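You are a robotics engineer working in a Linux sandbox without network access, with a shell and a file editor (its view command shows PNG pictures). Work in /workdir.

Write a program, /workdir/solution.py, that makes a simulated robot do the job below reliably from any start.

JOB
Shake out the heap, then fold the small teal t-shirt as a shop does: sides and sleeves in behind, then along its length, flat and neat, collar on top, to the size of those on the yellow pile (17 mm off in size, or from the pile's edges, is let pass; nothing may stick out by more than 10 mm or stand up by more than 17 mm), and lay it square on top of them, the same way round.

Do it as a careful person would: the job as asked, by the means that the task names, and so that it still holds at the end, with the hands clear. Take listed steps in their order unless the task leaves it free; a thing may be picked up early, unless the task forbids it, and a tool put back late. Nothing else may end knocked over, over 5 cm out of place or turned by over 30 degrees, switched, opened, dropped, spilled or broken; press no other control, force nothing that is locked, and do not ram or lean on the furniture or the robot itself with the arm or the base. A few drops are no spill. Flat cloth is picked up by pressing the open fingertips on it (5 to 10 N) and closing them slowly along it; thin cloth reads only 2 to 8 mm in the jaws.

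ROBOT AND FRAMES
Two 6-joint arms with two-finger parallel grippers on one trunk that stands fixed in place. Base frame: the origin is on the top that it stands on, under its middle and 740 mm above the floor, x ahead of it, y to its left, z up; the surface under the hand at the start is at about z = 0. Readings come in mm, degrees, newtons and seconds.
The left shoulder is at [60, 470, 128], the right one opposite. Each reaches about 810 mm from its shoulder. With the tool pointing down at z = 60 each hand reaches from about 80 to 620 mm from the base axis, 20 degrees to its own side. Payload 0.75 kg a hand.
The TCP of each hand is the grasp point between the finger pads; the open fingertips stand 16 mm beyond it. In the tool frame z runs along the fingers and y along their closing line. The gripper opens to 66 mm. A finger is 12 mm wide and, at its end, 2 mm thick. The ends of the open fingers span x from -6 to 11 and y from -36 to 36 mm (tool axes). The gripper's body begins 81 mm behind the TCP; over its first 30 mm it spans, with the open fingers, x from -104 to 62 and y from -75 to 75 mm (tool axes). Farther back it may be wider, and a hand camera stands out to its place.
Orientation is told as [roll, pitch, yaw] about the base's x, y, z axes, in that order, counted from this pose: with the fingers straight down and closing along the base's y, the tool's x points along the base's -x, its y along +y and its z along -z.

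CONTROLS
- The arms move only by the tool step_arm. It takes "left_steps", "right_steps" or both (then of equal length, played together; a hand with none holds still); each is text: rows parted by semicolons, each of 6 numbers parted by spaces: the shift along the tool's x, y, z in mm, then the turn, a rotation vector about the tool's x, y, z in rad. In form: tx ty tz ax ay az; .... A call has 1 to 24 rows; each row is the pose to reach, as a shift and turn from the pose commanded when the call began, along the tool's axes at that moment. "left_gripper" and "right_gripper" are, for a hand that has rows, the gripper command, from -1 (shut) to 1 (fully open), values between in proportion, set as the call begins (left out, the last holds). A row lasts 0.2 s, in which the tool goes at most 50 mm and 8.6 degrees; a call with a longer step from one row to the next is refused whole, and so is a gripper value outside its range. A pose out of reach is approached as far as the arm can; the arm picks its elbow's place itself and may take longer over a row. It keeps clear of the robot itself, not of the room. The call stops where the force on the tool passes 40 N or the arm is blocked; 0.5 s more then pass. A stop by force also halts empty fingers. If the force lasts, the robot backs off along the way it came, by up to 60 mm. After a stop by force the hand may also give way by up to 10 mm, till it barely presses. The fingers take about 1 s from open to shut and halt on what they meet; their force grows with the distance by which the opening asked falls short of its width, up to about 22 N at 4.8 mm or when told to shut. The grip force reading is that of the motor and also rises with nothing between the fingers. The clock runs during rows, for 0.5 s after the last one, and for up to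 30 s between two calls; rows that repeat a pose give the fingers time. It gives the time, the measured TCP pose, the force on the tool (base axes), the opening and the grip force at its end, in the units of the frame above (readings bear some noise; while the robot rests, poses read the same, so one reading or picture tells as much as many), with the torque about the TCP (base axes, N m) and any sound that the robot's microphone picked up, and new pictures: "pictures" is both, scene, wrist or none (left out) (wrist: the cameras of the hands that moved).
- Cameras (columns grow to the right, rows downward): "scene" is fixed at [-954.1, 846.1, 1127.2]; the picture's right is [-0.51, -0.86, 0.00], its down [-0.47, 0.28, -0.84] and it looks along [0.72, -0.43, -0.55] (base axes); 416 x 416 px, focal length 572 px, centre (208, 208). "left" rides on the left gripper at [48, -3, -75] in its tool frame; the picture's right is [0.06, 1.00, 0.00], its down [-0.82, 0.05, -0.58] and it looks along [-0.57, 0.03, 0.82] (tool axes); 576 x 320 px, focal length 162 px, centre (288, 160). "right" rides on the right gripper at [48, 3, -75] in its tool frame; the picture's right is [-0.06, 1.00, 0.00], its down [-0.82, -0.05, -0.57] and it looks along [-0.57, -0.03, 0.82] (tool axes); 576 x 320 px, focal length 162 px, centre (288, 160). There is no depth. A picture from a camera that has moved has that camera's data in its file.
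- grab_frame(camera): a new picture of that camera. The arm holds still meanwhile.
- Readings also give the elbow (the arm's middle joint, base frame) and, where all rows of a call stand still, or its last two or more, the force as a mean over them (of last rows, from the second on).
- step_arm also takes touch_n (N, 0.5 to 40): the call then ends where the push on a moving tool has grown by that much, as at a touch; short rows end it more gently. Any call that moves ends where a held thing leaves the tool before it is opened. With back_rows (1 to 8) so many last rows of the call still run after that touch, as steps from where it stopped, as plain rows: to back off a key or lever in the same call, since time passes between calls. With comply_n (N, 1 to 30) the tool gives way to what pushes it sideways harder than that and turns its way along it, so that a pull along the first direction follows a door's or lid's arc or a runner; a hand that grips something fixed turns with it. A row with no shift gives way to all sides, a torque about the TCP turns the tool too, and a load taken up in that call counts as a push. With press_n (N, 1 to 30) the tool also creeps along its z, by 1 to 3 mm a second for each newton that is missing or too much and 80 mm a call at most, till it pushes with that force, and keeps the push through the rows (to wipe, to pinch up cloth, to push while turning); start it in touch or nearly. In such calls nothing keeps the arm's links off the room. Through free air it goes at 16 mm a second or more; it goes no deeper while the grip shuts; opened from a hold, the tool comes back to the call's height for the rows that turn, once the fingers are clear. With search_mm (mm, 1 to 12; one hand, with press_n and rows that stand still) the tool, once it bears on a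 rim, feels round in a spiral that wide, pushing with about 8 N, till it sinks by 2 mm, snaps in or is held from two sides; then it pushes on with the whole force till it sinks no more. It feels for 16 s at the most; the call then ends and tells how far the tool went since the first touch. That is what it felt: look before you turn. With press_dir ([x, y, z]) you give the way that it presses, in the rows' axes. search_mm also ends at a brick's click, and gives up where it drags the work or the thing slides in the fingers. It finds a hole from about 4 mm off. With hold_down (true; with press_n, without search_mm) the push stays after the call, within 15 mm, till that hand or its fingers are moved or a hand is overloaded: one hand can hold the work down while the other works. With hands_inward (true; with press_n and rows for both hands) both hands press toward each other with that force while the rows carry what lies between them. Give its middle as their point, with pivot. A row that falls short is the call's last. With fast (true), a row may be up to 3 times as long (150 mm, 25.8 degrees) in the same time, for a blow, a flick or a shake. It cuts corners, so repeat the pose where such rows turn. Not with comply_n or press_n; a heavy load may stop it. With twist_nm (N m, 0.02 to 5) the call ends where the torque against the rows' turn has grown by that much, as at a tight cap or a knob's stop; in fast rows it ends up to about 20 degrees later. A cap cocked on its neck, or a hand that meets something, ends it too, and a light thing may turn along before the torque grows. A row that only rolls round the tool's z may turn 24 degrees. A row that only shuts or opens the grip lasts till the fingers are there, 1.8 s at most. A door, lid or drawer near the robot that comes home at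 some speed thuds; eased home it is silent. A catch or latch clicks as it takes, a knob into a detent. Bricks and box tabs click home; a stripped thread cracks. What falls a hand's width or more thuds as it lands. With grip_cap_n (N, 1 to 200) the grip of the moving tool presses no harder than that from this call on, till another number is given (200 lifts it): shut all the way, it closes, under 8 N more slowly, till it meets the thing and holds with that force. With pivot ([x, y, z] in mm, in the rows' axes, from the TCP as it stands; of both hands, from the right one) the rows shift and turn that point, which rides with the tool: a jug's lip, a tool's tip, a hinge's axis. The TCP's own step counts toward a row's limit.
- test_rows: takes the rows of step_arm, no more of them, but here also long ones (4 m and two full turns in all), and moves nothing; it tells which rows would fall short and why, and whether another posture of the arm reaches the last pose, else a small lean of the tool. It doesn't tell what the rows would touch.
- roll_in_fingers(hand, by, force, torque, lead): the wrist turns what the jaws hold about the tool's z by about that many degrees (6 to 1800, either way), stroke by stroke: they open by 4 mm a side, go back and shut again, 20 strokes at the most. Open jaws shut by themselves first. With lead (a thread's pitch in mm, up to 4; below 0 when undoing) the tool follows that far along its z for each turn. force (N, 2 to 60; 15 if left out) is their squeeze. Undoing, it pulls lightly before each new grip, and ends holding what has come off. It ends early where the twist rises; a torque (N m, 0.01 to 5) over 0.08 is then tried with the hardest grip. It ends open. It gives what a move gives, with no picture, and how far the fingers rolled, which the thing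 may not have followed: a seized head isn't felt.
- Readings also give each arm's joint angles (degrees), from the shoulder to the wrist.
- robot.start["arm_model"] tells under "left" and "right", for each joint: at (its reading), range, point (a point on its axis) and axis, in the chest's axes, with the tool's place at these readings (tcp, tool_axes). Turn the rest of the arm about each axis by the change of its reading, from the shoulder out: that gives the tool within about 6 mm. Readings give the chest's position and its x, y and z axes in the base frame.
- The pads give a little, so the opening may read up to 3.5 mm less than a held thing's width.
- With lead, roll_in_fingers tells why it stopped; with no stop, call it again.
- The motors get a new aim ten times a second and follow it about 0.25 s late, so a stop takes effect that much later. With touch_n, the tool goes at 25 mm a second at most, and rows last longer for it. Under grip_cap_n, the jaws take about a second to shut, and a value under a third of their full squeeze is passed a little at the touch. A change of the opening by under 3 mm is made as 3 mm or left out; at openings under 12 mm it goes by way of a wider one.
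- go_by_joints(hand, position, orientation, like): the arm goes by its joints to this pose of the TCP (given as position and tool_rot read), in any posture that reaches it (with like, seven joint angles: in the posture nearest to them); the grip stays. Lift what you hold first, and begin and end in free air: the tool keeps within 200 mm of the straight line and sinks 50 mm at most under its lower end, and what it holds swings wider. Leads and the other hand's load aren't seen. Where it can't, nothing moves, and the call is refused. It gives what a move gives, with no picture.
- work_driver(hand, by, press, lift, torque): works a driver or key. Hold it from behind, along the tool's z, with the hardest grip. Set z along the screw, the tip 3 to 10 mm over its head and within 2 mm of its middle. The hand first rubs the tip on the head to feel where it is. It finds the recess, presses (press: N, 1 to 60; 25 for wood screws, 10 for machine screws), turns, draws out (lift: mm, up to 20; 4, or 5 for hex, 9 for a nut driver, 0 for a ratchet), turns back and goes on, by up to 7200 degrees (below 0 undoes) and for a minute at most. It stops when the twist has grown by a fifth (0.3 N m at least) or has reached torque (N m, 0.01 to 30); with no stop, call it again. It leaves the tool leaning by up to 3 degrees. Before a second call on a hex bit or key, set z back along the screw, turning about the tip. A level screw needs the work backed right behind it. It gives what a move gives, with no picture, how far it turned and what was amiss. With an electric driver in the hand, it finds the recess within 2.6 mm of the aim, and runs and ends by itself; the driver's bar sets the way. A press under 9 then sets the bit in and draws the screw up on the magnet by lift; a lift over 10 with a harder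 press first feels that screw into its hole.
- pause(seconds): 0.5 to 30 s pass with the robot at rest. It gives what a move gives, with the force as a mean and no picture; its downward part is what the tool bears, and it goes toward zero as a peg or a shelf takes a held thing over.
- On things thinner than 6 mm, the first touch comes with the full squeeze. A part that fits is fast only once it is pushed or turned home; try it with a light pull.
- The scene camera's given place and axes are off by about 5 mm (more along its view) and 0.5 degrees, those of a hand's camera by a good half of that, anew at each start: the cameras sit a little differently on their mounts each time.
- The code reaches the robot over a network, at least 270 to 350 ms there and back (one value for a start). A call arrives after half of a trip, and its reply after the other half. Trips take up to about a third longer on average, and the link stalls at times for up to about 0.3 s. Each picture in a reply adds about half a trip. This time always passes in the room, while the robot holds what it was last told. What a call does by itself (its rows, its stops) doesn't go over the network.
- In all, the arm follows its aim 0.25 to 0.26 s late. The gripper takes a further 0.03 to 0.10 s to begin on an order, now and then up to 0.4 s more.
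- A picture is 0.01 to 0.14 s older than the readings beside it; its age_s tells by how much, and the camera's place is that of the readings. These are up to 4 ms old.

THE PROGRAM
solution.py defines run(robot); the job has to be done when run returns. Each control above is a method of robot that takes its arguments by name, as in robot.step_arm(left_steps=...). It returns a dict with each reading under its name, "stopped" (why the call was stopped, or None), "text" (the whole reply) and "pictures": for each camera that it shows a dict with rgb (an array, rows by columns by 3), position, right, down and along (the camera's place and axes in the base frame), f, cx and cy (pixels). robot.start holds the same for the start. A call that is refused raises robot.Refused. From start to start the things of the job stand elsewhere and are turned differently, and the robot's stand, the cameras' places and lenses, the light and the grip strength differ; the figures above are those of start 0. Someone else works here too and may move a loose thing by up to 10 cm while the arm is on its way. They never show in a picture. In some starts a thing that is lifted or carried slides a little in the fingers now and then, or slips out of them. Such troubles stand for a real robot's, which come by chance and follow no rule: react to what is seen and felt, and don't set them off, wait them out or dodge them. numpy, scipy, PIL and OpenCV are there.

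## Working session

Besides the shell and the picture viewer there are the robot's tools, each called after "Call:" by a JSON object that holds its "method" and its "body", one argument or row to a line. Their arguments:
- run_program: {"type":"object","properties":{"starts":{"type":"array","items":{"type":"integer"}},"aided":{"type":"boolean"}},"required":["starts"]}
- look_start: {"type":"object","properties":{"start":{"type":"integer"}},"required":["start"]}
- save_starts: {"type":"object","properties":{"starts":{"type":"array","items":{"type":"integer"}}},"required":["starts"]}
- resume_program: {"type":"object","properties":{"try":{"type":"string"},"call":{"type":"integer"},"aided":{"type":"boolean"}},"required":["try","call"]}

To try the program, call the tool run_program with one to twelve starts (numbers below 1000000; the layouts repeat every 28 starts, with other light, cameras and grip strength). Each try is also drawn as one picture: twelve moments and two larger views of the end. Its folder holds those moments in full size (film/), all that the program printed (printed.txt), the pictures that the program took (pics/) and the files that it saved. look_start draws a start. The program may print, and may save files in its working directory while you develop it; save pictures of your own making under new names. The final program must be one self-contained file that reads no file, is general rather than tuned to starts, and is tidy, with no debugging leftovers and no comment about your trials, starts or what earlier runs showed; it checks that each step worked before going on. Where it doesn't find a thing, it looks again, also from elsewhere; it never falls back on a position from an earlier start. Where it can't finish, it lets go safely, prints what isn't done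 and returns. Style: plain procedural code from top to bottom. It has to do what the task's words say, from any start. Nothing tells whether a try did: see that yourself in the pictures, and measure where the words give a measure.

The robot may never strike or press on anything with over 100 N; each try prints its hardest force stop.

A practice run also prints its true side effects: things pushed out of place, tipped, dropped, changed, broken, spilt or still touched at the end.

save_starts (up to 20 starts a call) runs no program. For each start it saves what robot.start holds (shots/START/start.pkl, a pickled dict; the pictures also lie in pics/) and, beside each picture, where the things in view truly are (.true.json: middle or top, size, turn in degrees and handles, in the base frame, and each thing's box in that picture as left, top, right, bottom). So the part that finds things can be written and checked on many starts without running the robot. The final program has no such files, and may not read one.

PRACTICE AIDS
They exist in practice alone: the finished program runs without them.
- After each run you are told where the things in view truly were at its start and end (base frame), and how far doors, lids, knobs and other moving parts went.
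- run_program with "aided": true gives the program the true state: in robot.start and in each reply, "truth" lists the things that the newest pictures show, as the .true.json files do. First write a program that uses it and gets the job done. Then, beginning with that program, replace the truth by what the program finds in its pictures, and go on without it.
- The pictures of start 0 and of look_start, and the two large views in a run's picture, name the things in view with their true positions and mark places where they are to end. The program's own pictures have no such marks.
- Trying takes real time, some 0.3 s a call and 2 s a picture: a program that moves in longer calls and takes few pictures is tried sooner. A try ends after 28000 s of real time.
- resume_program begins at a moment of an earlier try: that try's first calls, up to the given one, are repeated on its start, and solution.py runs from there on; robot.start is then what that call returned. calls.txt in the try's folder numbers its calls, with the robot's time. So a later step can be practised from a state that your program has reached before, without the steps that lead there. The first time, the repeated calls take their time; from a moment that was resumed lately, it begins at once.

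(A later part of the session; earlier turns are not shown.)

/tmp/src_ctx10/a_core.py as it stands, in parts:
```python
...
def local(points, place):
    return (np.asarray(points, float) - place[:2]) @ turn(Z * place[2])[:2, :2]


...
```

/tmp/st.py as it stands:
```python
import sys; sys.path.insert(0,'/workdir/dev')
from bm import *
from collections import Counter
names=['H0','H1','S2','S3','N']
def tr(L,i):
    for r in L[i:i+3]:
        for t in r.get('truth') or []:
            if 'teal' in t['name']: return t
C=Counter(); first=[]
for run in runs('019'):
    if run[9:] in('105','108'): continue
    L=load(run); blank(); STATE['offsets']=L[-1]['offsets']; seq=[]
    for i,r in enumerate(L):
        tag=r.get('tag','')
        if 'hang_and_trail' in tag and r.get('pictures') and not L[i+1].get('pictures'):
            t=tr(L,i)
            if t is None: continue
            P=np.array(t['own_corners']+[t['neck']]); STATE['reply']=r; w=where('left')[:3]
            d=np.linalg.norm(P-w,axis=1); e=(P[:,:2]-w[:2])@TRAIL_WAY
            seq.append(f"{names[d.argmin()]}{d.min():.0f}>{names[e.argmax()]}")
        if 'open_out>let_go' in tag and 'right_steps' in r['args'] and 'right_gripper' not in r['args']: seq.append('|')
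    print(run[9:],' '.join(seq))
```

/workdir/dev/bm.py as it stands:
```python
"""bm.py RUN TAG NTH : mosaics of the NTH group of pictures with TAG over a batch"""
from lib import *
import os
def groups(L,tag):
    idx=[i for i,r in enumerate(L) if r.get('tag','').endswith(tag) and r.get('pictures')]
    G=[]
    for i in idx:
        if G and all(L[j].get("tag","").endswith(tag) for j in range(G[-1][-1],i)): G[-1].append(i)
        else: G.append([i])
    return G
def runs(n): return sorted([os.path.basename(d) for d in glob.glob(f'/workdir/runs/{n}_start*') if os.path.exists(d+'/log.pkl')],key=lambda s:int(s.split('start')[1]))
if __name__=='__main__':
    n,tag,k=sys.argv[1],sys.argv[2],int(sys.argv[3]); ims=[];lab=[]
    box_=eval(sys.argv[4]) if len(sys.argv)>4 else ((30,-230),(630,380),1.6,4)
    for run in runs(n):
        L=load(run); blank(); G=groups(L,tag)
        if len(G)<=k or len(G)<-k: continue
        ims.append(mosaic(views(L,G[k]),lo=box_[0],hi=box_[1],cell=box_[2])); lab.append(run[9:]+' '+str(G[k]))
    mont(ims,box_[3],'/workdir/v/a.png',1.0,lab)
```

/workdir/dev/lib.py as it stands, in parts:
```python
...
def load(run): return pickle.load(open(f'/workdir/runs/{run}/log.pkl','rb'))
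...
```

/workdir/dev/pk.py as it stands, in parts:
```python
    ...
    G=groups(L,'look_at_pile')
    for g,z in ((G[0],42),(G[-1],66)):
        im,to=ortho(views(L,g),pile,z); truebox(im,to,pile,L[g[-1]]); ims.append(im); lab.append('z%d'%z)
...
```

View /workdir/v/b.png

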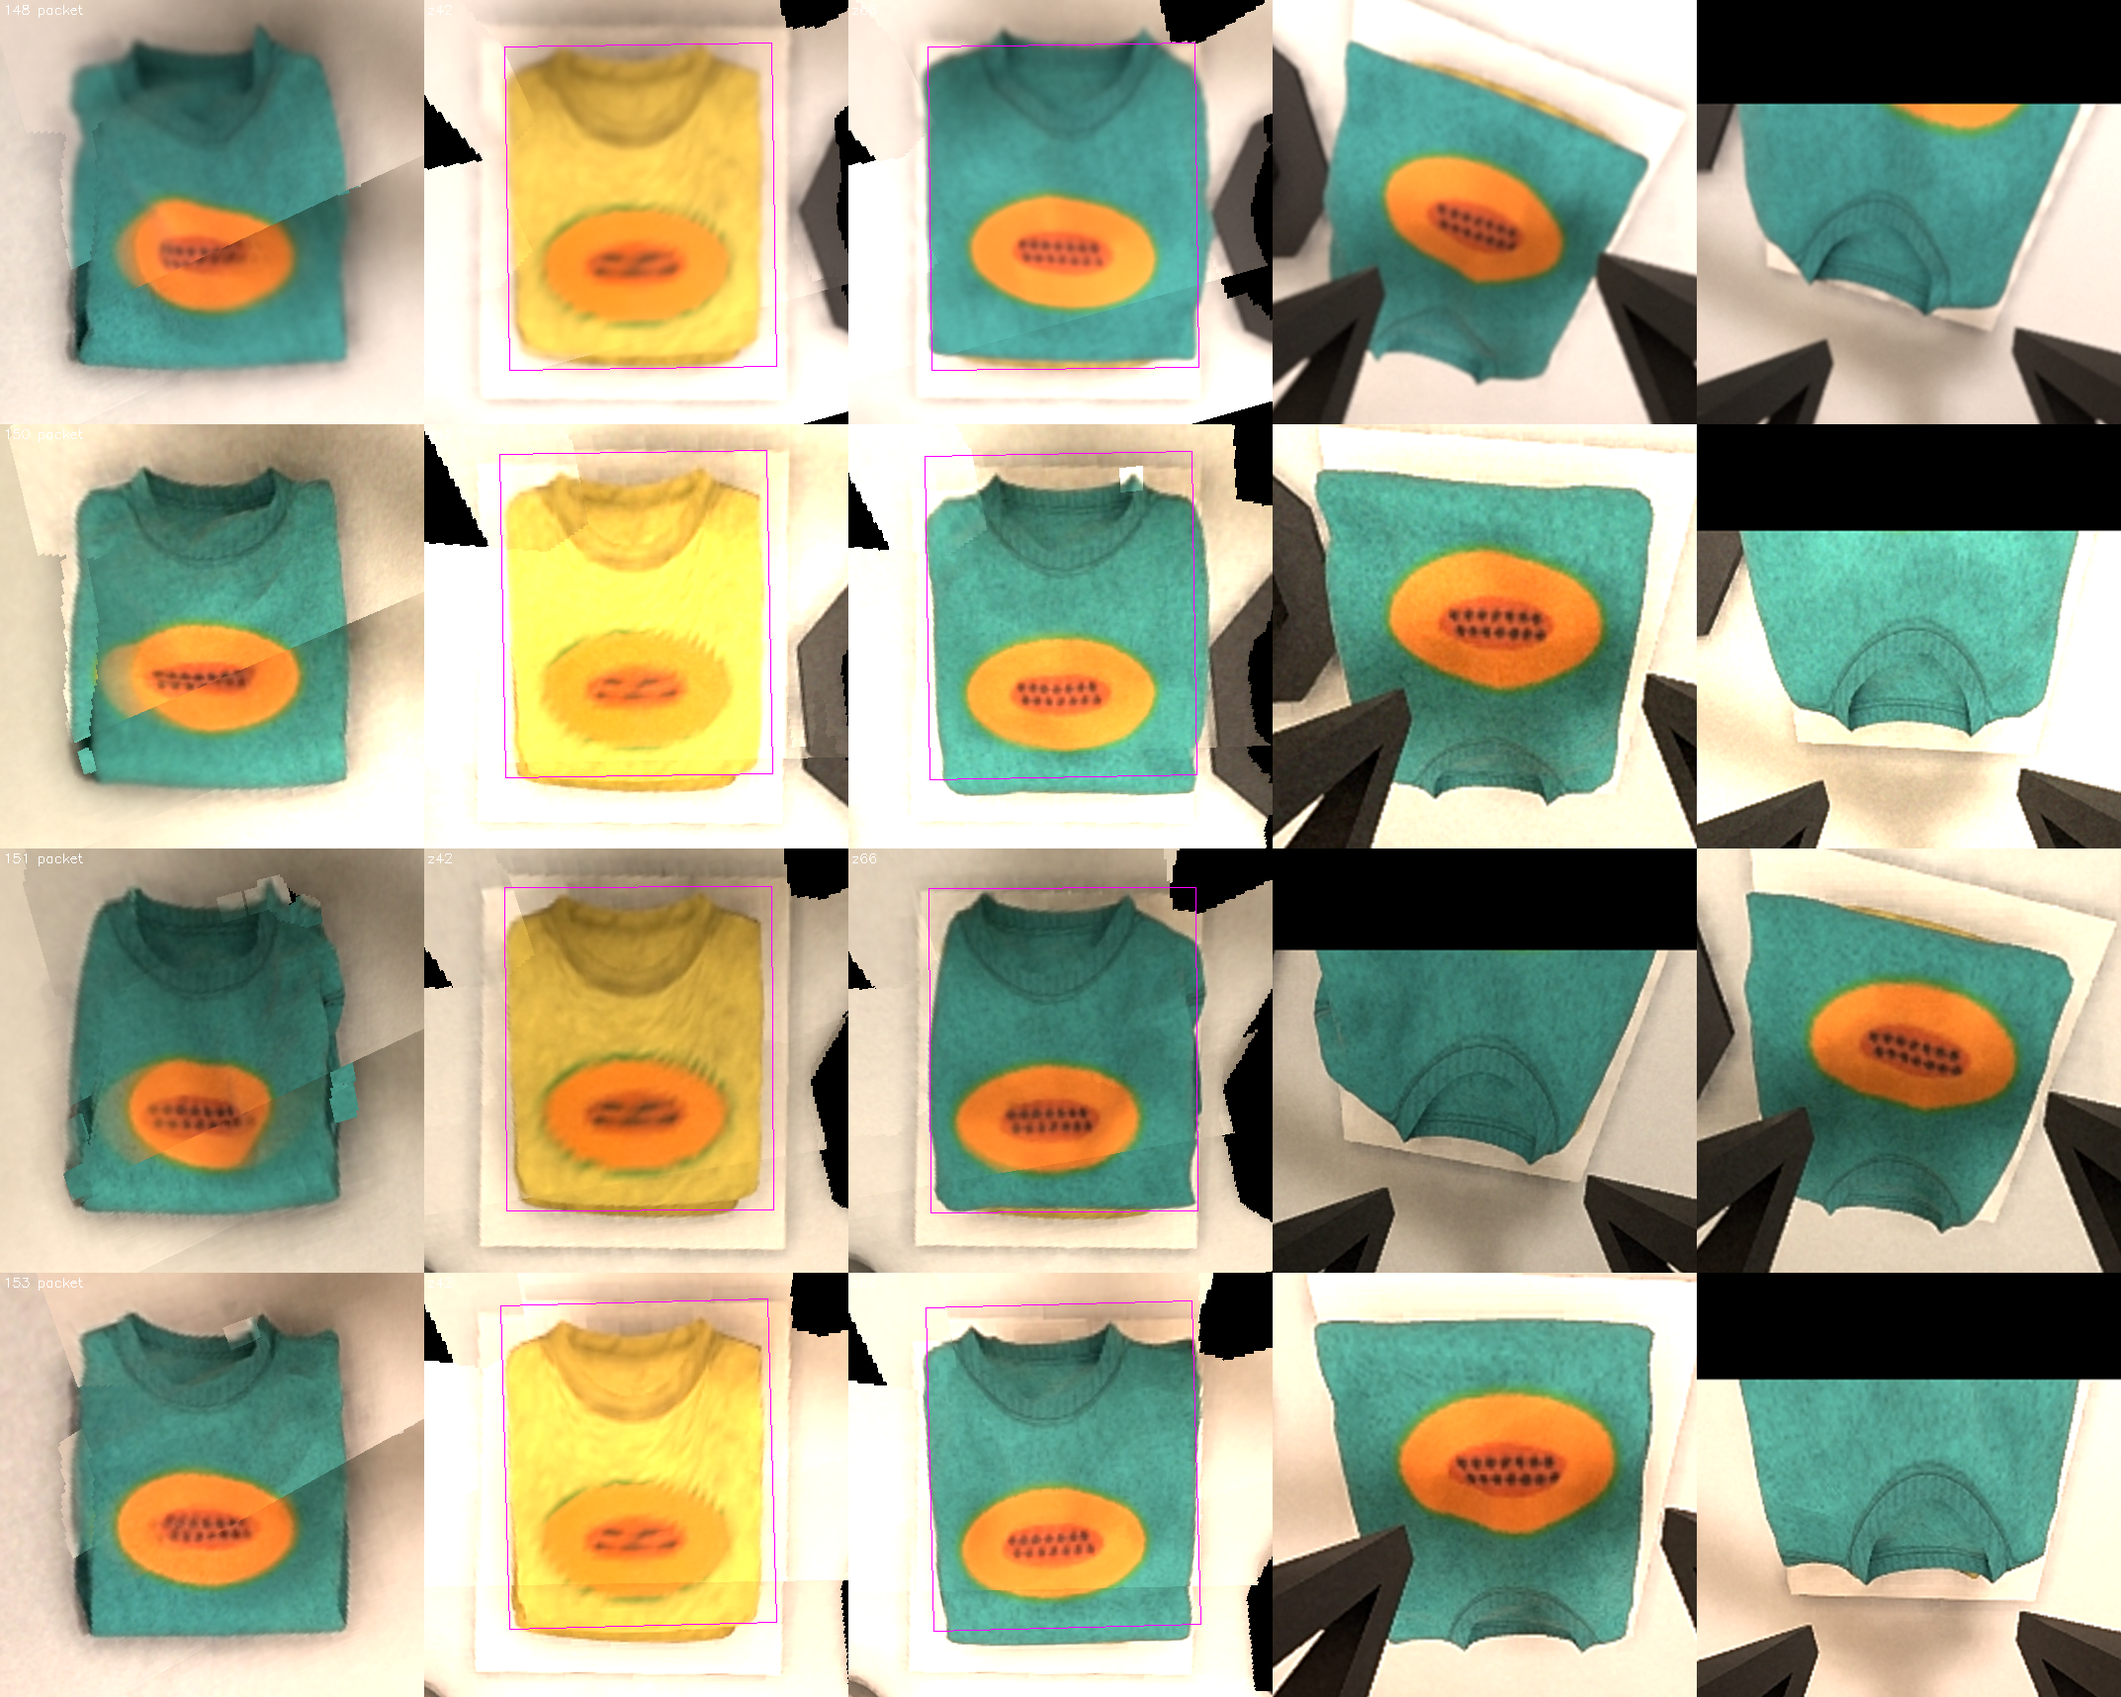

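View /workdir/v/a.png

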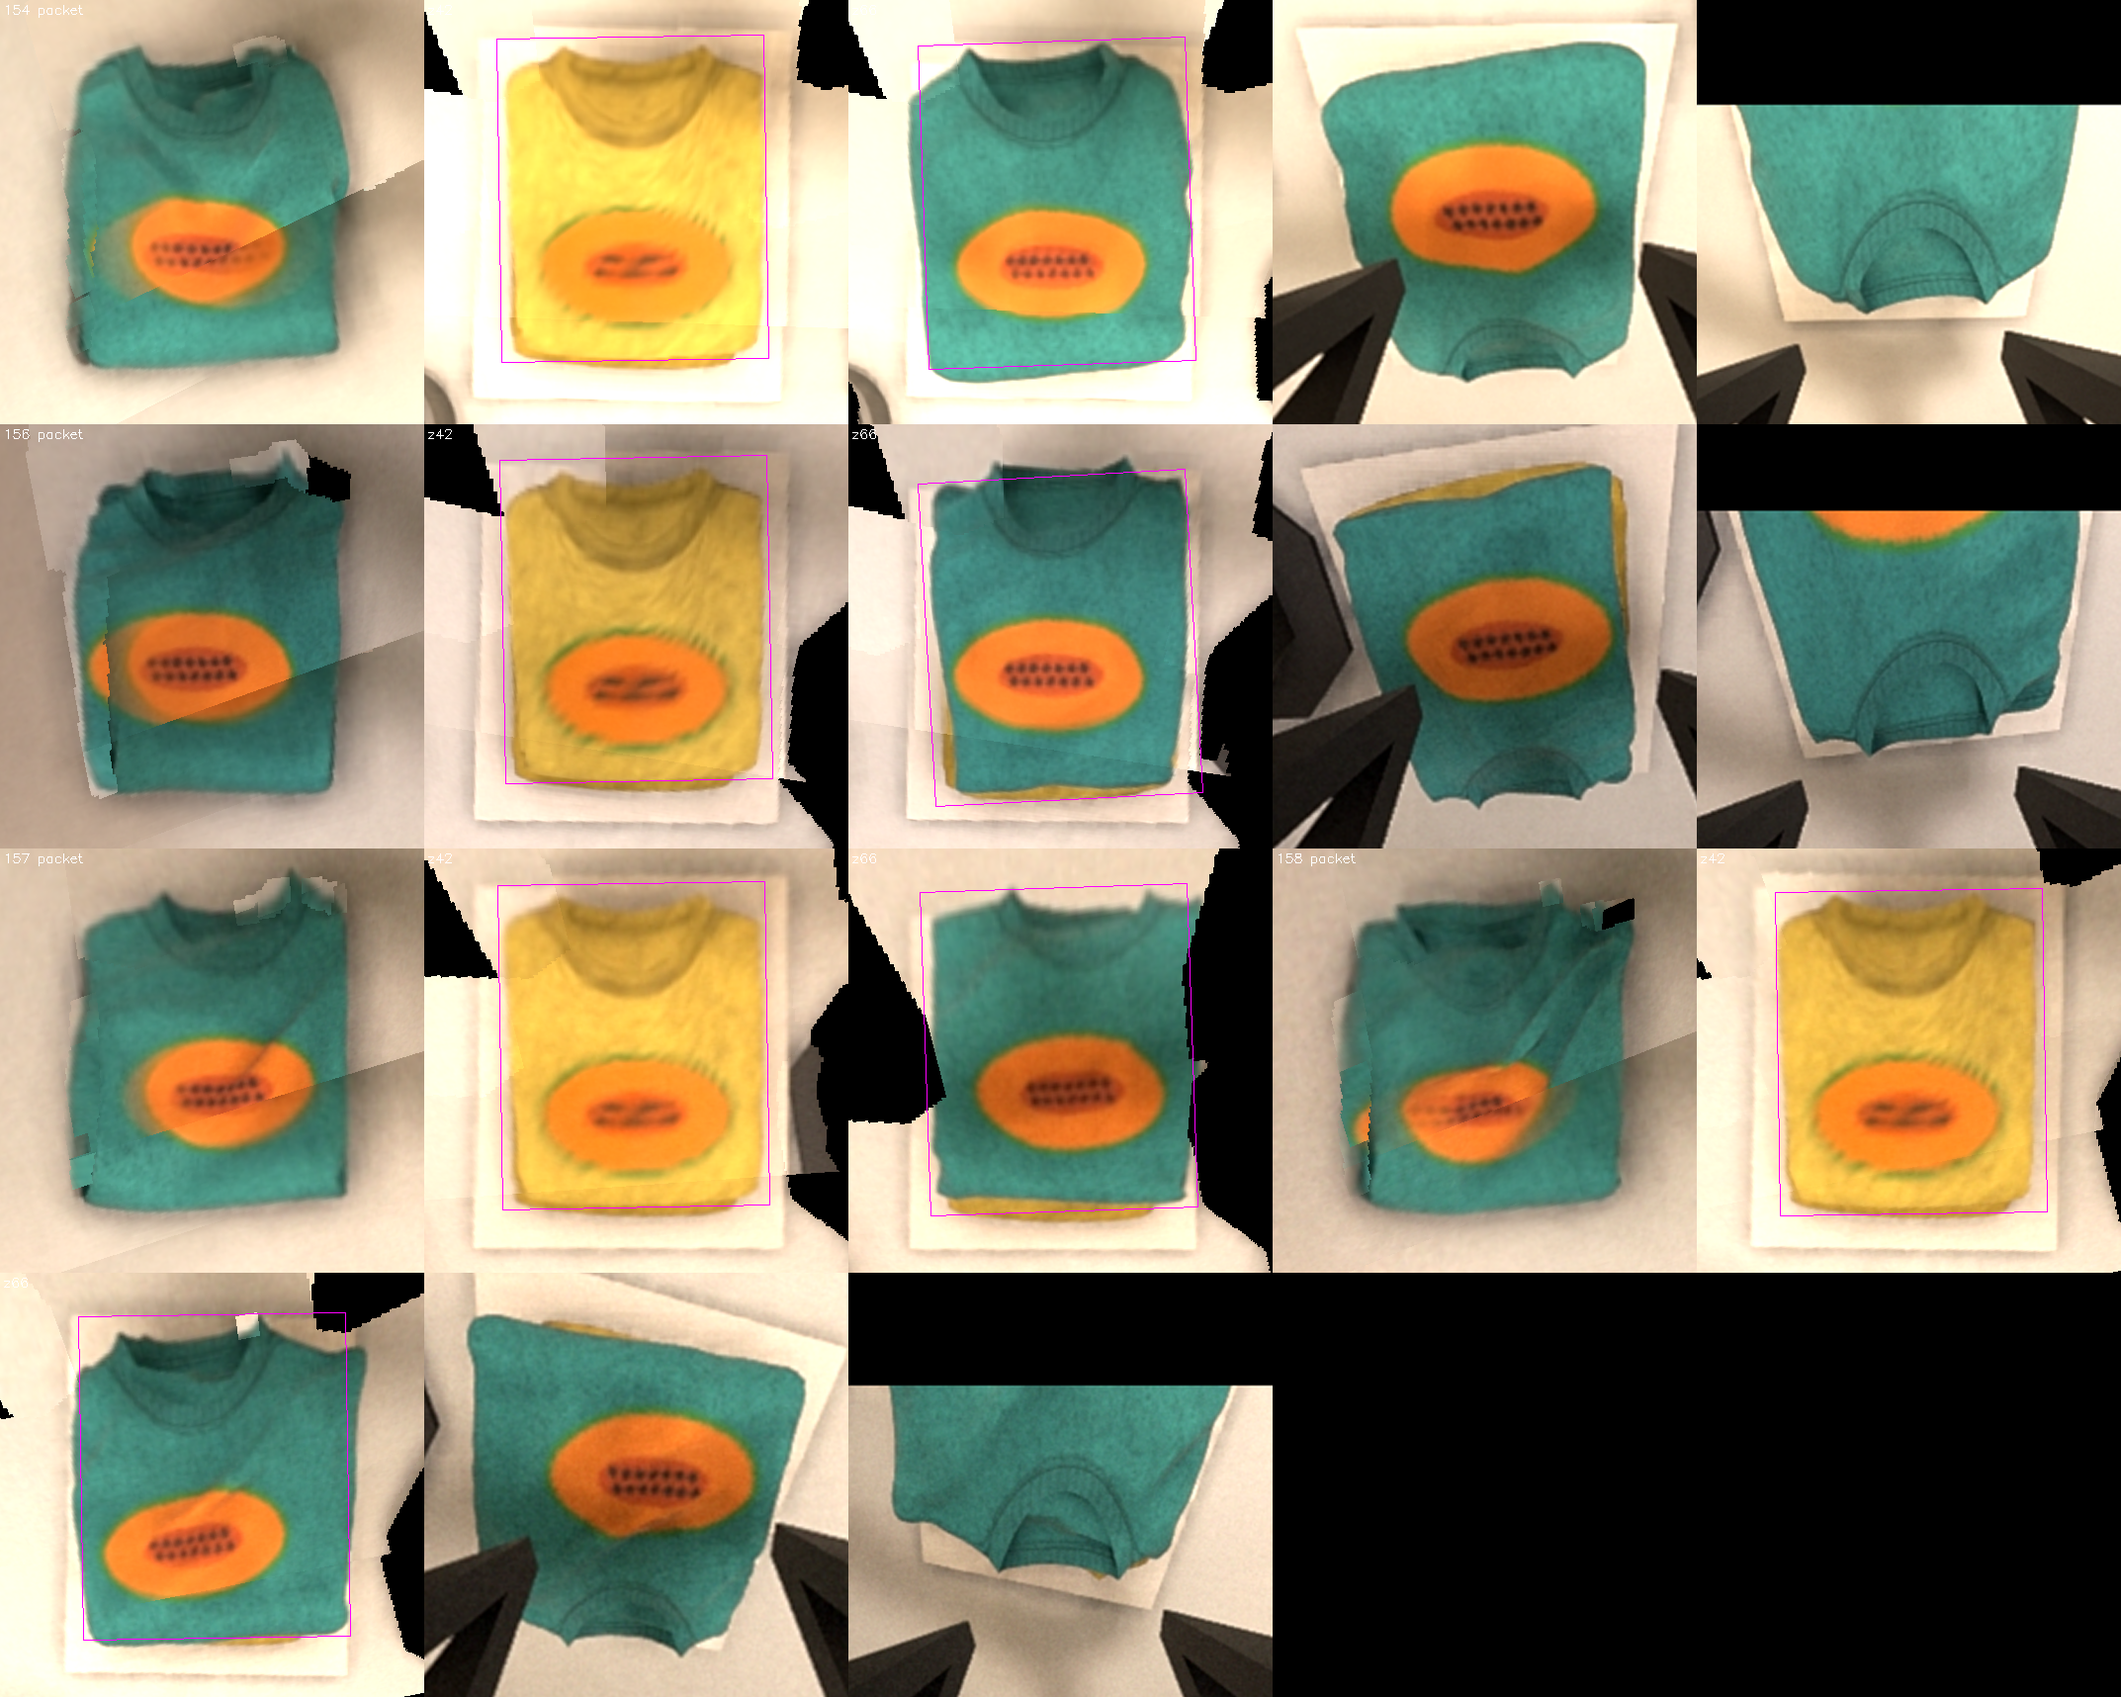

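```bash
cd /workdir/dev; cat > tz.py <<'E'
"""tz.py NNN: true top and corners on the pile"""
from bm import *
for run in sorted(glob.glob(f'../runs/{sys.argv[1]}_start*')):
    run=run[8:]; L=load(run); out=[]; last=None
    for i,r in enumerate(L):
        tag=r.get('tag','')
        T=r.get('truth') or []; t=[t for t in T if 'teal' in t['name']]; y=[t for t in T if 'yellow' in t['name'] and t['centre'][2]>30]
        if not t: continue
        if tag.endswith('fold_length>survey') and 'survey' not in L[i+1]['tag']: out.append('table %d |'%t[0]['top_z'])
        if tag.endswith('fold_left_sleeve>survey') and 'survey' not in L[i+1]['tag']: out.append('strip %d'%t[0]['top_z'])
        if ('>pat' in tag or 'laid_shirt' in tag) and y and t[0]['centre'][2]>50:
            if t[0]['top_z']!=last: out.append('%s%d'%('p%d:'%(sum('>pat' in x.get('tag','') for x in L[:i])//4) if '>pat' in tag else '',t[0]['top_z']))
            last=t[0]['top_z']; P=np.r_[y[0]['centre'][:2],y[0]['yaw']+90]; fin=(local(np.array(t[0]['corners'])[:,:2],P).round().astype(int).tolist(),local(t[0]['neck'][:2],P).round())
    print(run[9:],*out, fin if last else '')
E
python tz.py 035; cd ..; grep -h "fold_length>pinch" runs/035_start149/trace.txt | cut -c1-220 | sed 's/do_job>fold_and_stack>retried>//' | head -36; grep -h "fold_length>pinch" runs/035_start154/trace.txt | cut -c1-420 | sed 's/do_job>fold_and_stack>retried>//'
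```

```text
148 strip 41 table 43 | 83 p1:82 p3:81 p3:82 p4:81 ([[89, -98], [97, 99], [-108, 95], [-117, -91]], array([114., -12.]))
149 strip 38 
150 strip 41 table 42 | 86 p3:84 p3:86 p4:85 p4:86 ([[91, -91], [82, 96], [-118, 78], [-119, -95]], array([100.,  -4.]))
151 strip 49 table 52 | 96 p2:95 p2:91 p2:94 p5:91 ([[77, -88], [96, 70], [-114, 80], [-114, -94]], array([101.,   1.]))
152 strip 41 table 40 | 86 p0:85 p3:82 ([[116, -93], [105, 105], [-99, 103], [-96, -87]], array([118.,  11.]))
153 strip 41 table 36 | 86 p0:85 p3:84 p3:85 p4:82 p4:84 ([[90, -93], [84, 95], [-115, 84], [-117, -90]], array([98., 10.]))
154 strip 45 table 41 | 87 p2:84 p2:85 p5:83 p5:85 ([[-103, -81], [91, -77], [87, 107], [-116, 93]], array([108.,  11.]))
155 
156 strip 48 table 41 | 89 p0:88 p3:82 p3:86 p4:85 p4:86 ([[-106, -71], [114, -92], [116, 81], [-102, 80]], array([130., -10.]))
157 strip 44 table 37 | 82 ([[103, -102], [99, 88], [-97, 92], [-106, -86]], array([108., -22.]))
158 strip 47 table 53 | 90 p2:89 p3:87 p3:89 p4:88 ([[84, -106], [79, 91], [-114, 86], [-108, -90]], array([99., 13.]))
159 strip 49 table 42 | 83 p3:81 p3:82 ([[135, -101], [137, 72], [-58, 99], [-70, -82]], array([143., -22.]))
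[128] fold_length>pinch t=321.8 real=2667 l:[206, 183, 126, 23, -14, 40] F[4, -4, 2] o49.7 g0 r:[153, 55, 117, 16, -9, 7] F[-1, -7, -1] o49.7 g0 
[129] fold_length>pinch>nip t=323.7 real=2675 l:[200, 182, 34, 24, -14, 40] F[1, 0, 4] o49.7 g0 r:[148, 62, 24, 17, -9, 7] F[-1, 1, 3] o49.7 g0 
[130] fold_length>pinch>nip t=325.1 real=2691 l:[198, 184, 8, 24, -14, 41] F[0, 8, 16] o50.4 g1 r:[146, 61, 7, 16, -9, 7] F[0, 1, 7] o49.5 g0 
[131] fold_length>pinch>nip t=326.6 real=2710 l:[198, 185, 7, 24, -14, 39] F[-2, -2, 4] o49.7 g0 r:[146, 62, 7, 17, -9, 6] F[-1, 1, 11] o49.2 g0 
[132] fold_length>pinch>nip t=328.0 real=2730 l:[199, 185, 7, 24, -14, 39] F[-9, 9, 11] o51.1 g3 r:[146, 61, 7, 17, -9, 7] F[-1, 1, 7] o49.7 g0 
[133] fold_length>pinch>nip t=329.5 real=2747 l:[210, 188, 7, 23, -14, 41] F[-3, 4, 0] o49.7 g0 r:[146, 61, 7, 17, -9, 7] F[-3, 0, 8] o50.1 g1 
[134] fold_length>pinch>nip t=331.8 real=2777 l:[234, 176, 6, 24, -14, 40] F[-3, 4, 8] o0.0 g17 r:[173, 55, 6, 18, -9, 7] F[-2, 4, 8] o3.7 g21 
[135] fold_and_stack>retried>fold_length>pinch>let_go t=333.9 real=2804 l:[237, 175, 7, 24, -14, 40] F[-1, 3, 8] o21.4 g0 r:[175, 54, 5, 17, -9, 7] F[-1, 3, 6] o21.4 g0 
[136] fold_and_stack>retried>fold_length>pinch>let_go t=335.3 real=2822 l:[224, 179, 10, 24, -13, 39] F[4, -4, -3] o22.1 g0 r:[169, 51, 6, 16, -10, 8] F[0, -6, 1] o21.6 g0 
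[137] fold_and_stack>retried>fold_length>pinch>let_go t=336.7 real=2837 l:[223, 182, 131, 23, -13, 38] F[-1, 0, -4] o22.1 g0 r:[166, 55, 117, 15, -10, 8] F[1, 1, -4] o21.6 g0 
[141] fold_length>pinch t=351.4 real=2865 l:[210, 180, 129, 23, -13, 39] F[4, -4, 2] o54.7 g0 r:[161, 47, 124, 17, -8, 5] F[-1, -9, -2] o55.0 g0 
[142] fold_length>pinch>nip t=353.2 real=2868 l:[208, 178, 37, 24, -13, 40] F[1, 0, 4] o54.7 g0 r:[159, 46, 34, 17, -8, 4] F[1, 1, 3] o55.0 g0 
[143] fold_length>pinch>nip t=354.7 real=2878 l:[207, 181, 8, 24, -13, 40] F[-2, 6, 14] o55.2 g1 r:[157, 51, 7, 17, -8, 4] F[-1, -5, 11] o54.3 g0 
[144] fold_length>pinch>nip t=356.1 real=2896 l:[207, 181, 8, 24, -14, 40] F[-3, 1, 8] o55.4 g2 r:[157, 50, 7, 17, -9, 4] F[-1, 0, 8] o54.5 g0 
[145] fold_length>pinch>nip t=357.6 real=2914 l:[207, 181, 7, 23, -14, 39] F[-8, 7, 12] o55.9 g2 r:[157, 50, 7, 17, -8, 4] F[-1, 2, 10] o55.0 g0 
[146] fold_length>pinch>nip t=359.0 real=2934 l:[219, 183, 7, 23, -13, 40] F[-2, 4, 1] o54.5 g0 r:[157, 50, 7, 17, -8, 4] F[-4, 3, 8] o55.2 g0 
[147] fold_length>pinch>nip t=360.4 real=2953 l:[220, 183, 7, 23, -14, 40] F[-7, 13, 17] o55.9 g3 r:[157, 50, 7, 17, -8, 4] F[-5, 0, 6] o55.7 g1 
[148] fold_length>pinch>nip t=362.7 real=2986 l:[249, 174, 6, 24, -13, 40] F[-3, 4, 9] o0.0 g16 r:[208, 40, 6, 18, -9, 4] F[0, -2, 10] o5.8 g13 
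[149] fold_and_stack>retried>fold_length>pinch>let_go t=364.9 real=3020 l:[251, 173, 7, 24, -14, 40] F[-2, 4, 10] o21.2 g0 r:[206, 41, 5, 18, -8, 4] F[0, 1, 7] o21.6 g0 
[150] fold_and_stack>retried>fold_length>pinch>let_go t=366.1 real=3039 l:[236, 176, 9, 24, -13, 38] F[3, -4, -2] o22.1 g0 r:[200, 39, 5, 17, -9, 5] F[0, -3, 4] o22.1 g1 
[151] fold_and_stack>retried>fold_length>pinch>let_go t=367.7 real=3056 l:[233, 178, 130, 23, -13, 38] F[-1, 0, -4] o22.1 g0 r:[193, 41, 115, 15, -9, 6] F[0, 0, -4] o21.6 g0 
[155] fold_length>pinch t=382.1 real=3081 l:[217, 178, 129, 23, -14, 40] F[4, -4, 2] o60.0 g0 r:[174, 41, 125, 17, -8, 3] F[-1, -5, -1] o60.0 g0 
[156] fold_length>pinch>nip t=384.0 real=3084 l:[215, 176, 36, 24, -13, 40] F[1, 0, 3] o60.0 g0 r:[175, 44, 29, 17, -8, 3] F[1, 2, 3] o60.0 g0 
[157] fold_length>pinch>nip t=385.5 real=3094 l:[214, 178, 8, 24, -13, 41] F[2, 3, 9] o60.3 g0 r:[174, 46, 7, 17, -8, 3] F[-1, -1, 9] o59.8 g0 
[158] fold_length>pinch>nip t=387.0 real=3109 l:[214, 178, 8, 24, -13, 40] F[-4, 5, 10] o60.5 g1 r:[174, 46, 7, 17, -8, 2] F[-2, -2, 8] o59.8 g0 
[159] fold_length>pinch>nip t=388.4 real=3125 l:[215, 178, 8, 24, -14, 40] F[-5, 6, 8] o60.7 g2 r:[174, 46, 7, 17, -8, 2] F[-2, -2, 10] o60.0 g0 
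[160] fold_length>pinch>nip t=389.9 real=3141 l:[221, 180, 8, 23, -14, 40] F[-3, 3, 1] o60.0 g0 r:[174, 46, 7, 17, -8, 3] F[-3, 3, 8] o60.3 g1 
[161] fold_length>pinch>nip t=391.3 real=3156 l:[222, 180, 8, 23, -14, 40] F[-5, 14, 15] o61.0 g2 r:[174, 45, 7, 17, -8, 3] F[-6, 2, 8] o60.7 g2 
[162] fold_length>pinch>nip t=393.8 real=3184 l:[252, 169, 6, 24, -13, 40] F[-3, 4, 9] o0.0 g12 r:[220, 35, 6, 18, -8, 3] F[-2, -5, 9] o5.5 g13 
[163] fold_and_stack>retried>fold_length>pinch>let_go t=395.0 real=3202 l:[256, 168, 7, 24, -13, 40] F[-1, 3, 8] o20.9 g0 r:[221, 34, 6, 18, -8, 3] F[-2, -2, 8] o21.4 g0 
[164] fold_and_stack>retried>fold_length>pinch>let_go t=396.4 real=3222 l:[240, 172, 8, 23, -13, 39] F[4, -4, -3] o22.1 g0 r:[217, 32, 6, 17, -8, 4] F[0, -1, 3] o21.6 g1 
[165] fold_and_stack>retried>fold_length>pinch>let_go t=397.9 real=3240 l:[237, 175, 130, 23, -13, 38] F[0, 0, -3] o22.1 g0 r:[211, 32, 117, 15, -8, 4] F[1, 1, -3] o21.6 g0 
[102] fold_length>pinch t=245.6 real=1887 l:[215, 216, 125, 21, -17, 48] F[4, -4, 0] o50.3 g0 r:[152, 82, 118, 15, -10, 12] F[-1, -9, -2] o49.7 g0 
[103] fold_length>pinch>nip t=247.4 real=1893 l:[209, 218, 32, 22, -17, 49] F[1, 0, 4] o50.3 g0 r:[148, 88, 24, 16, -10, 11] F[1, 1, 3] o49.7 g0 
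[104] fold_length>pinch>nip t=249.2 real=1906 l:[207, 215, 10, 22, -17, 49] F[-2, 0, 1] o50.3 g0 r:[146, 88, 14, 16, -11, 11] F[0, 0, 3] o49.3 g0 STOP stopped in row 3 (left hand): the force on the tool passed its limit at 40 N (the readings are from after the stop); the commanded pose is now the measured one
[105] fold_length>pinch>nip t=250.6 real=1918 l:[208, 215, 10, 22, -17, 49] F[-5, 11, 15] o51.3 g3 r:[147, 90, 14, 17, -11, 10] F[-2, -10, 6] o49.5 g0 
[106] fold_length>pinch>nip t=252.8 real=1943 l:[231, 203, 9, 22, -17, 49] F[-4, 3, 10] o2.4 g28 r:[161, 89, 12, 17, -11, 11] F[-1, 8, 10] o2.8 g28 
```

```bash
cd /workdir/dev; sed -i 's/for g,z in ((G\[0\],42),(G\[-1\],66)):/G=[g for g in G if "take_off" not in L[g[0]-1]["tag"] and "put_down" not in L[g[0]-1]["tag"]]\n    for g,z in ((G[0],42),(G[-1][:2],66)):/' pk.py; python pk.py 035_start152,035_start159; cd ..;  grep -h -E "retried>stack|^held|^piled" runs/035_start159/trace.txt | cut -c1-220 | sed 's/do_job>fold_and_stack>retried>//';  grep -h -E "retried>stack|^held|^piled" runs/035_start152/trace.txt | cut -c1-220 | sed 's/do_job>fold_and_stack>retried>//'
```

```text
[151] stack t=357.9 real=3194 l:[337, 400, 278, -1, 0, 0] F[6, -1, 5] o66.0 g0 
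[152] fold_and_stack>retried>stack>look_at_pile t=360.6 real=3198 r:[120, -226, 272, -3, -1, 76] F[2, 4, 2] o66.0 g0 
[153] fold_and_stack>retried>stack>look_at_pile t=362.6 real=3201 r:[217, -266, 274, 0, -1, 52] F[-3, -4, -3] o66.0 g0 
piled [190.0, -242.2, -11.8] [218.7, 175.8] packet [484.0, 5.9, -21.0] [214.4, 195.0]
[154] stack>pinch t=367.5 real=3208 l:[412, 116, 128, 20, -19, 60] F[-4, 3, 0] o43.9 g0 r:[361, -35, 126, 19, -6, -13] F[-4, -7, -1] o43.9 g0 
[155] stack>pinch>nip t=369.3 real=3215 l:[413, 113, 37, 22, -19, 60] F[1, -1, 3] o43.9 g0 r:[362, -27, 36, 20, -6, -13] F[0, 1, 3] o43.9 g0 
[156] stack>pinch>nip t=370.8 real=3234 l:[408, 110, 11, 22, -20, 60] F[-2, 4, 17] o44.9 g2 r:[359, -23, 10, 20, -6, -13] F[-1, -1, 3] o44.1 g0 
[157] stack>pinch>nip t=372.3 real=3259 l:[408, 111, 10, 22, -20, 60] F[-6, 4, 8] o44.5 g1 r:[359, -23, 8, 20, -6, -14] F[-6, -10, 10] o44.2 g0 
[158] stack>pinch>nip t=373.7 real=3291 l:[410, 109, 11, 21, -20, 60] F[-8, 6, 7] o44.9 g2 r:[362, -23, 8, 20, -6, -14] F[-3, -4, 4] o43.9 g0 
[159] stack>pinch>nip t=376.0 real=3339 l:[434, 99, 11, 22, -20, 60] F[-6, 4, 8] o5.7 g21 r:[379, -28, 9, 20, -6, -13] F[-4, -6, 6] o2.2 g21 
held [-82.9, -0.2] 138.0 -2.1
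[160] stack t=383.2 real=3503 l:[336, -196, 118, 50, 0, 25] F[-5, 11, 0] o5.1 g21 r:[311, -334, 128, 0, 0, -49] F[4, 3, 0] o1.9 g21 
[161] stack>peek t=384.3 real=3518 l:[337, -197, 119, 50, 0, 25] F[-5, 11, 0] o5.1 g21 r:[311, -335, 128, 0, 0, -50] F[4, 2, -2] o1.9 g21 
[162] stack t=389.2 real=3642 l:[133, -153, 66, 45, -13, 13] F[4, -10, 2] o5.1 g21 r:[95, -290, 76, -12, -1, 2] F[1, 3, 1] o1.9 g20 
[163] stack>settle t=390.5 real=3684 l:[119, -152, 68, 45, -13, 13] F[2, -10, -2] o5.0 g21 r:[91, -291, 76, -12, -1, 2] F[0, -1, -1] o1.9 g21 
[164] stack>settle t=391.7 real=3722 l:[118, -151, 69, 44, -13, 13] F[1, -1, -5] o5.0 g21 r:[90, -291, 77, -13, -1, 2] F[0, -4, -2] o1.9 g21 
[165] stack>peek t=392.8 real=3761 l:[118, -151, 69, 44, -13, 13] F[0, -2, -6] o5.0 g21 r:[90, -291, 77, -12, -1, 2] F[0, -2, -1] o1.9 g21 
[166] stack>let_go t=396.3 real=3877 l:[117, -150, 70, 44, -13, 12] F[0, 0, -4] o21.9 g0 r:[90, -290, 77, -12, -1, 2] F[0, -3, -1] o22.1 g0 
[167] stack>let_go t=397.6 real=3892 l:[97, -150, 82, 44, -12, 12] F[2, -10, -3] o21.9 g0 r:[73, -288, 84, -13, 0, 6] F[0, 1, -5] o22.1 g0 
[168] stack>let_go t=399.4 real=3905 l:[189, -160, 190, 35, 0, 19] F[-2, 10, -3] o21.9 g0 r:[155, -314, 197, -21, -1, -18] F[-1, -3, -2] o22.1 g0 
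[169] stack t=403.8 real=3912 l:[335, 398, 278, 0, 0, 0] F[6, -2, 2] o21.9 g0 
[203] stack t=483.9 real=4161 l:[331, 400, 279, 0, 0, 0] F[6, -1, 4] o65.8 g0 
[204] fold_and_stack>retried>stack>look_at_pile t=486.6 real=4166 r:[101, -212, 275, 0, -1, 81] F[1, 4, 3] o65.8 g0 
[205] fold_and_stack>retried>stack>look_at_pile t=488.6 real=4169 r:[198, -253, 276, 0, -1, 58] F[-2, -3, -2] o65.8 g0 
piled [192.1, -232.1, -20.1] [217.2, 173.1] packet [503.2, 12.6, -25.8] [218.6, 190.6]
[206] stack>pinch t=493.5 real=4177 l:[438, 131, 126, 14, -14, 70] F[-6, 4, 0] o43.9 g0 r:[374, -15, 127, 19, -5, -15] F[-5, -7, -1] o43.7 g0 
[207] stack>pinch>nip t=495.3 real=4184 l:[437, 130, 38, 15, -14, 71] F[1, 0, 3] o43.9 g0 r:[375, -10, 37, 20, -5, -16] F[1, 1, 3] o43.7 g0 
[208] stack>pinch>nip t=496.7 real=4202 l:[437, 127, 9, 16, -14, 71] F[1, 0, 8] o44.2 g1 r:[376, -8, 9, 20, -5, -16] F[0, 0, 5] o43.7 g0 
[209] stack>pinch>nip t=498.2 real=4225 l:[438, 127, 9, 15, -14, 71] F[-8, 7, 7] o44.2 g1 r:[377, -7, 8, 20, -5, -16] F[-2, -2, 8] o43.7 g0 
[210] stack>pinch>nip t=499.6 real=4248 l:[440, 126, 9, 15, -14, 71] F[-8, 7, 8] o44.5 g1 r:[377, -7, 8, 20, -5, -16] F[-3, -3, 10] o43.7 g1 
[211] stack>pinch>nip t=501.0 real=4273 l:[440, 126, 9, 15, -14, 71] F[-10, 7, 9] o44.5 g2 r:[378, -7, 8, 20, -5, -16] F[-6, -5, 7] o43.9 g0 
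[212] stack>pinch>nip t=502.4 real=4302 l:[440, 125, 9, 15, -14, 71] F[-7, 7, 8] o44.2 g1 r:[383, -9, 9, 20, -5, -16] F[-8, -5, 8] o43.9 g1 
[213] stack>pinch>nip t=504.7 real=4355 l:[461, 112, 10, 16, -15, 71] F[-7, 4, 8] o5.5 g26 r:[409, -18, 10, 21, -5, -16] F[-5, -3, 7] o4.9 g26 
held [-76.4, 1.5] 140.0 3.8
[214] stack t=512.1 real=4465 l:[331, -202, 118, 50, 0, 26] F[-5, 12, 0] o4.9 g26 r:[299, -339, 125, 0, 0, -47] F[4, 3, 1] o4.7 g26 
[215] stack>peek t=513.1 real=4470 l:[332, -202, 119, 50, 0, 26] F[-4, 10, 0] o4.9 g26 r:[299, -340, 125, 0, 0, -47] F[4, 1, 0] o4.7 g26 
[216] stack t=517.4 real=4495 l:[135, -130, 64, 45, -15, 15] F[3, -9, 0] o4.7 g26 r:[94, -263, 76, -6, -1, 6] F[0, 0, 2] o4.4 g26 
[217] stack>settle t=518.6 real=4502 l:[128, -128, 68, 45, -15, 15] F[2, -7, -3] o4.7 g26 r:[94, -264, 75, -6, -1, 6] F[1, 6, 0] o4.4 g26 
[218] stack>settle t=519.9 real=4509 l:[127, -127, 70, 44, -15, 15] F[2, -2, -4] o4.7 g26 r:[93, -266, 76, -6, -1, 6] F[1, 5, -2] o4.4 g26 
[219] stack>peek t=520.9 real=4516 l:[127, -127, 71, 44, -15, 15] F[0, -1, -5] o4.7 g26 r:[94, -266, 76, -6, -1, 6] F[1, 4, -2] o4.4 g26 
[220] stack>let_go t=528.1 real=4556 l:[126, -127, 74, 44, -16, 15] F[0, -1, -2] o21.6 g0 r:[93, -267, 76, -7, -1, 6] F[1, 1, 0] o22.4 g0 
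[221] stack>let_go t=529.4 real=4564 l:[107, -124, 85, 45, -14, 14] F[3, -8, -3] o21.6 g0 r:[77, -263, 83, -7, -1, 10] F[0, 1, -3] o22.4 g0 
[222] stack>let_go t=531.2 real=4567 l:[199, -149, 190, 35, -10, 27] F[-3, 10, -3] o21.6 g0 r:[146, -298, 195, -19, 11, -6] F[-2, -2, -3] o22.4 g0 
[223] stack t=535.7 real=4571 l:[335, 399, 272, 0, 0, 0] F[6, 0, 2] o21.6 g0 
```

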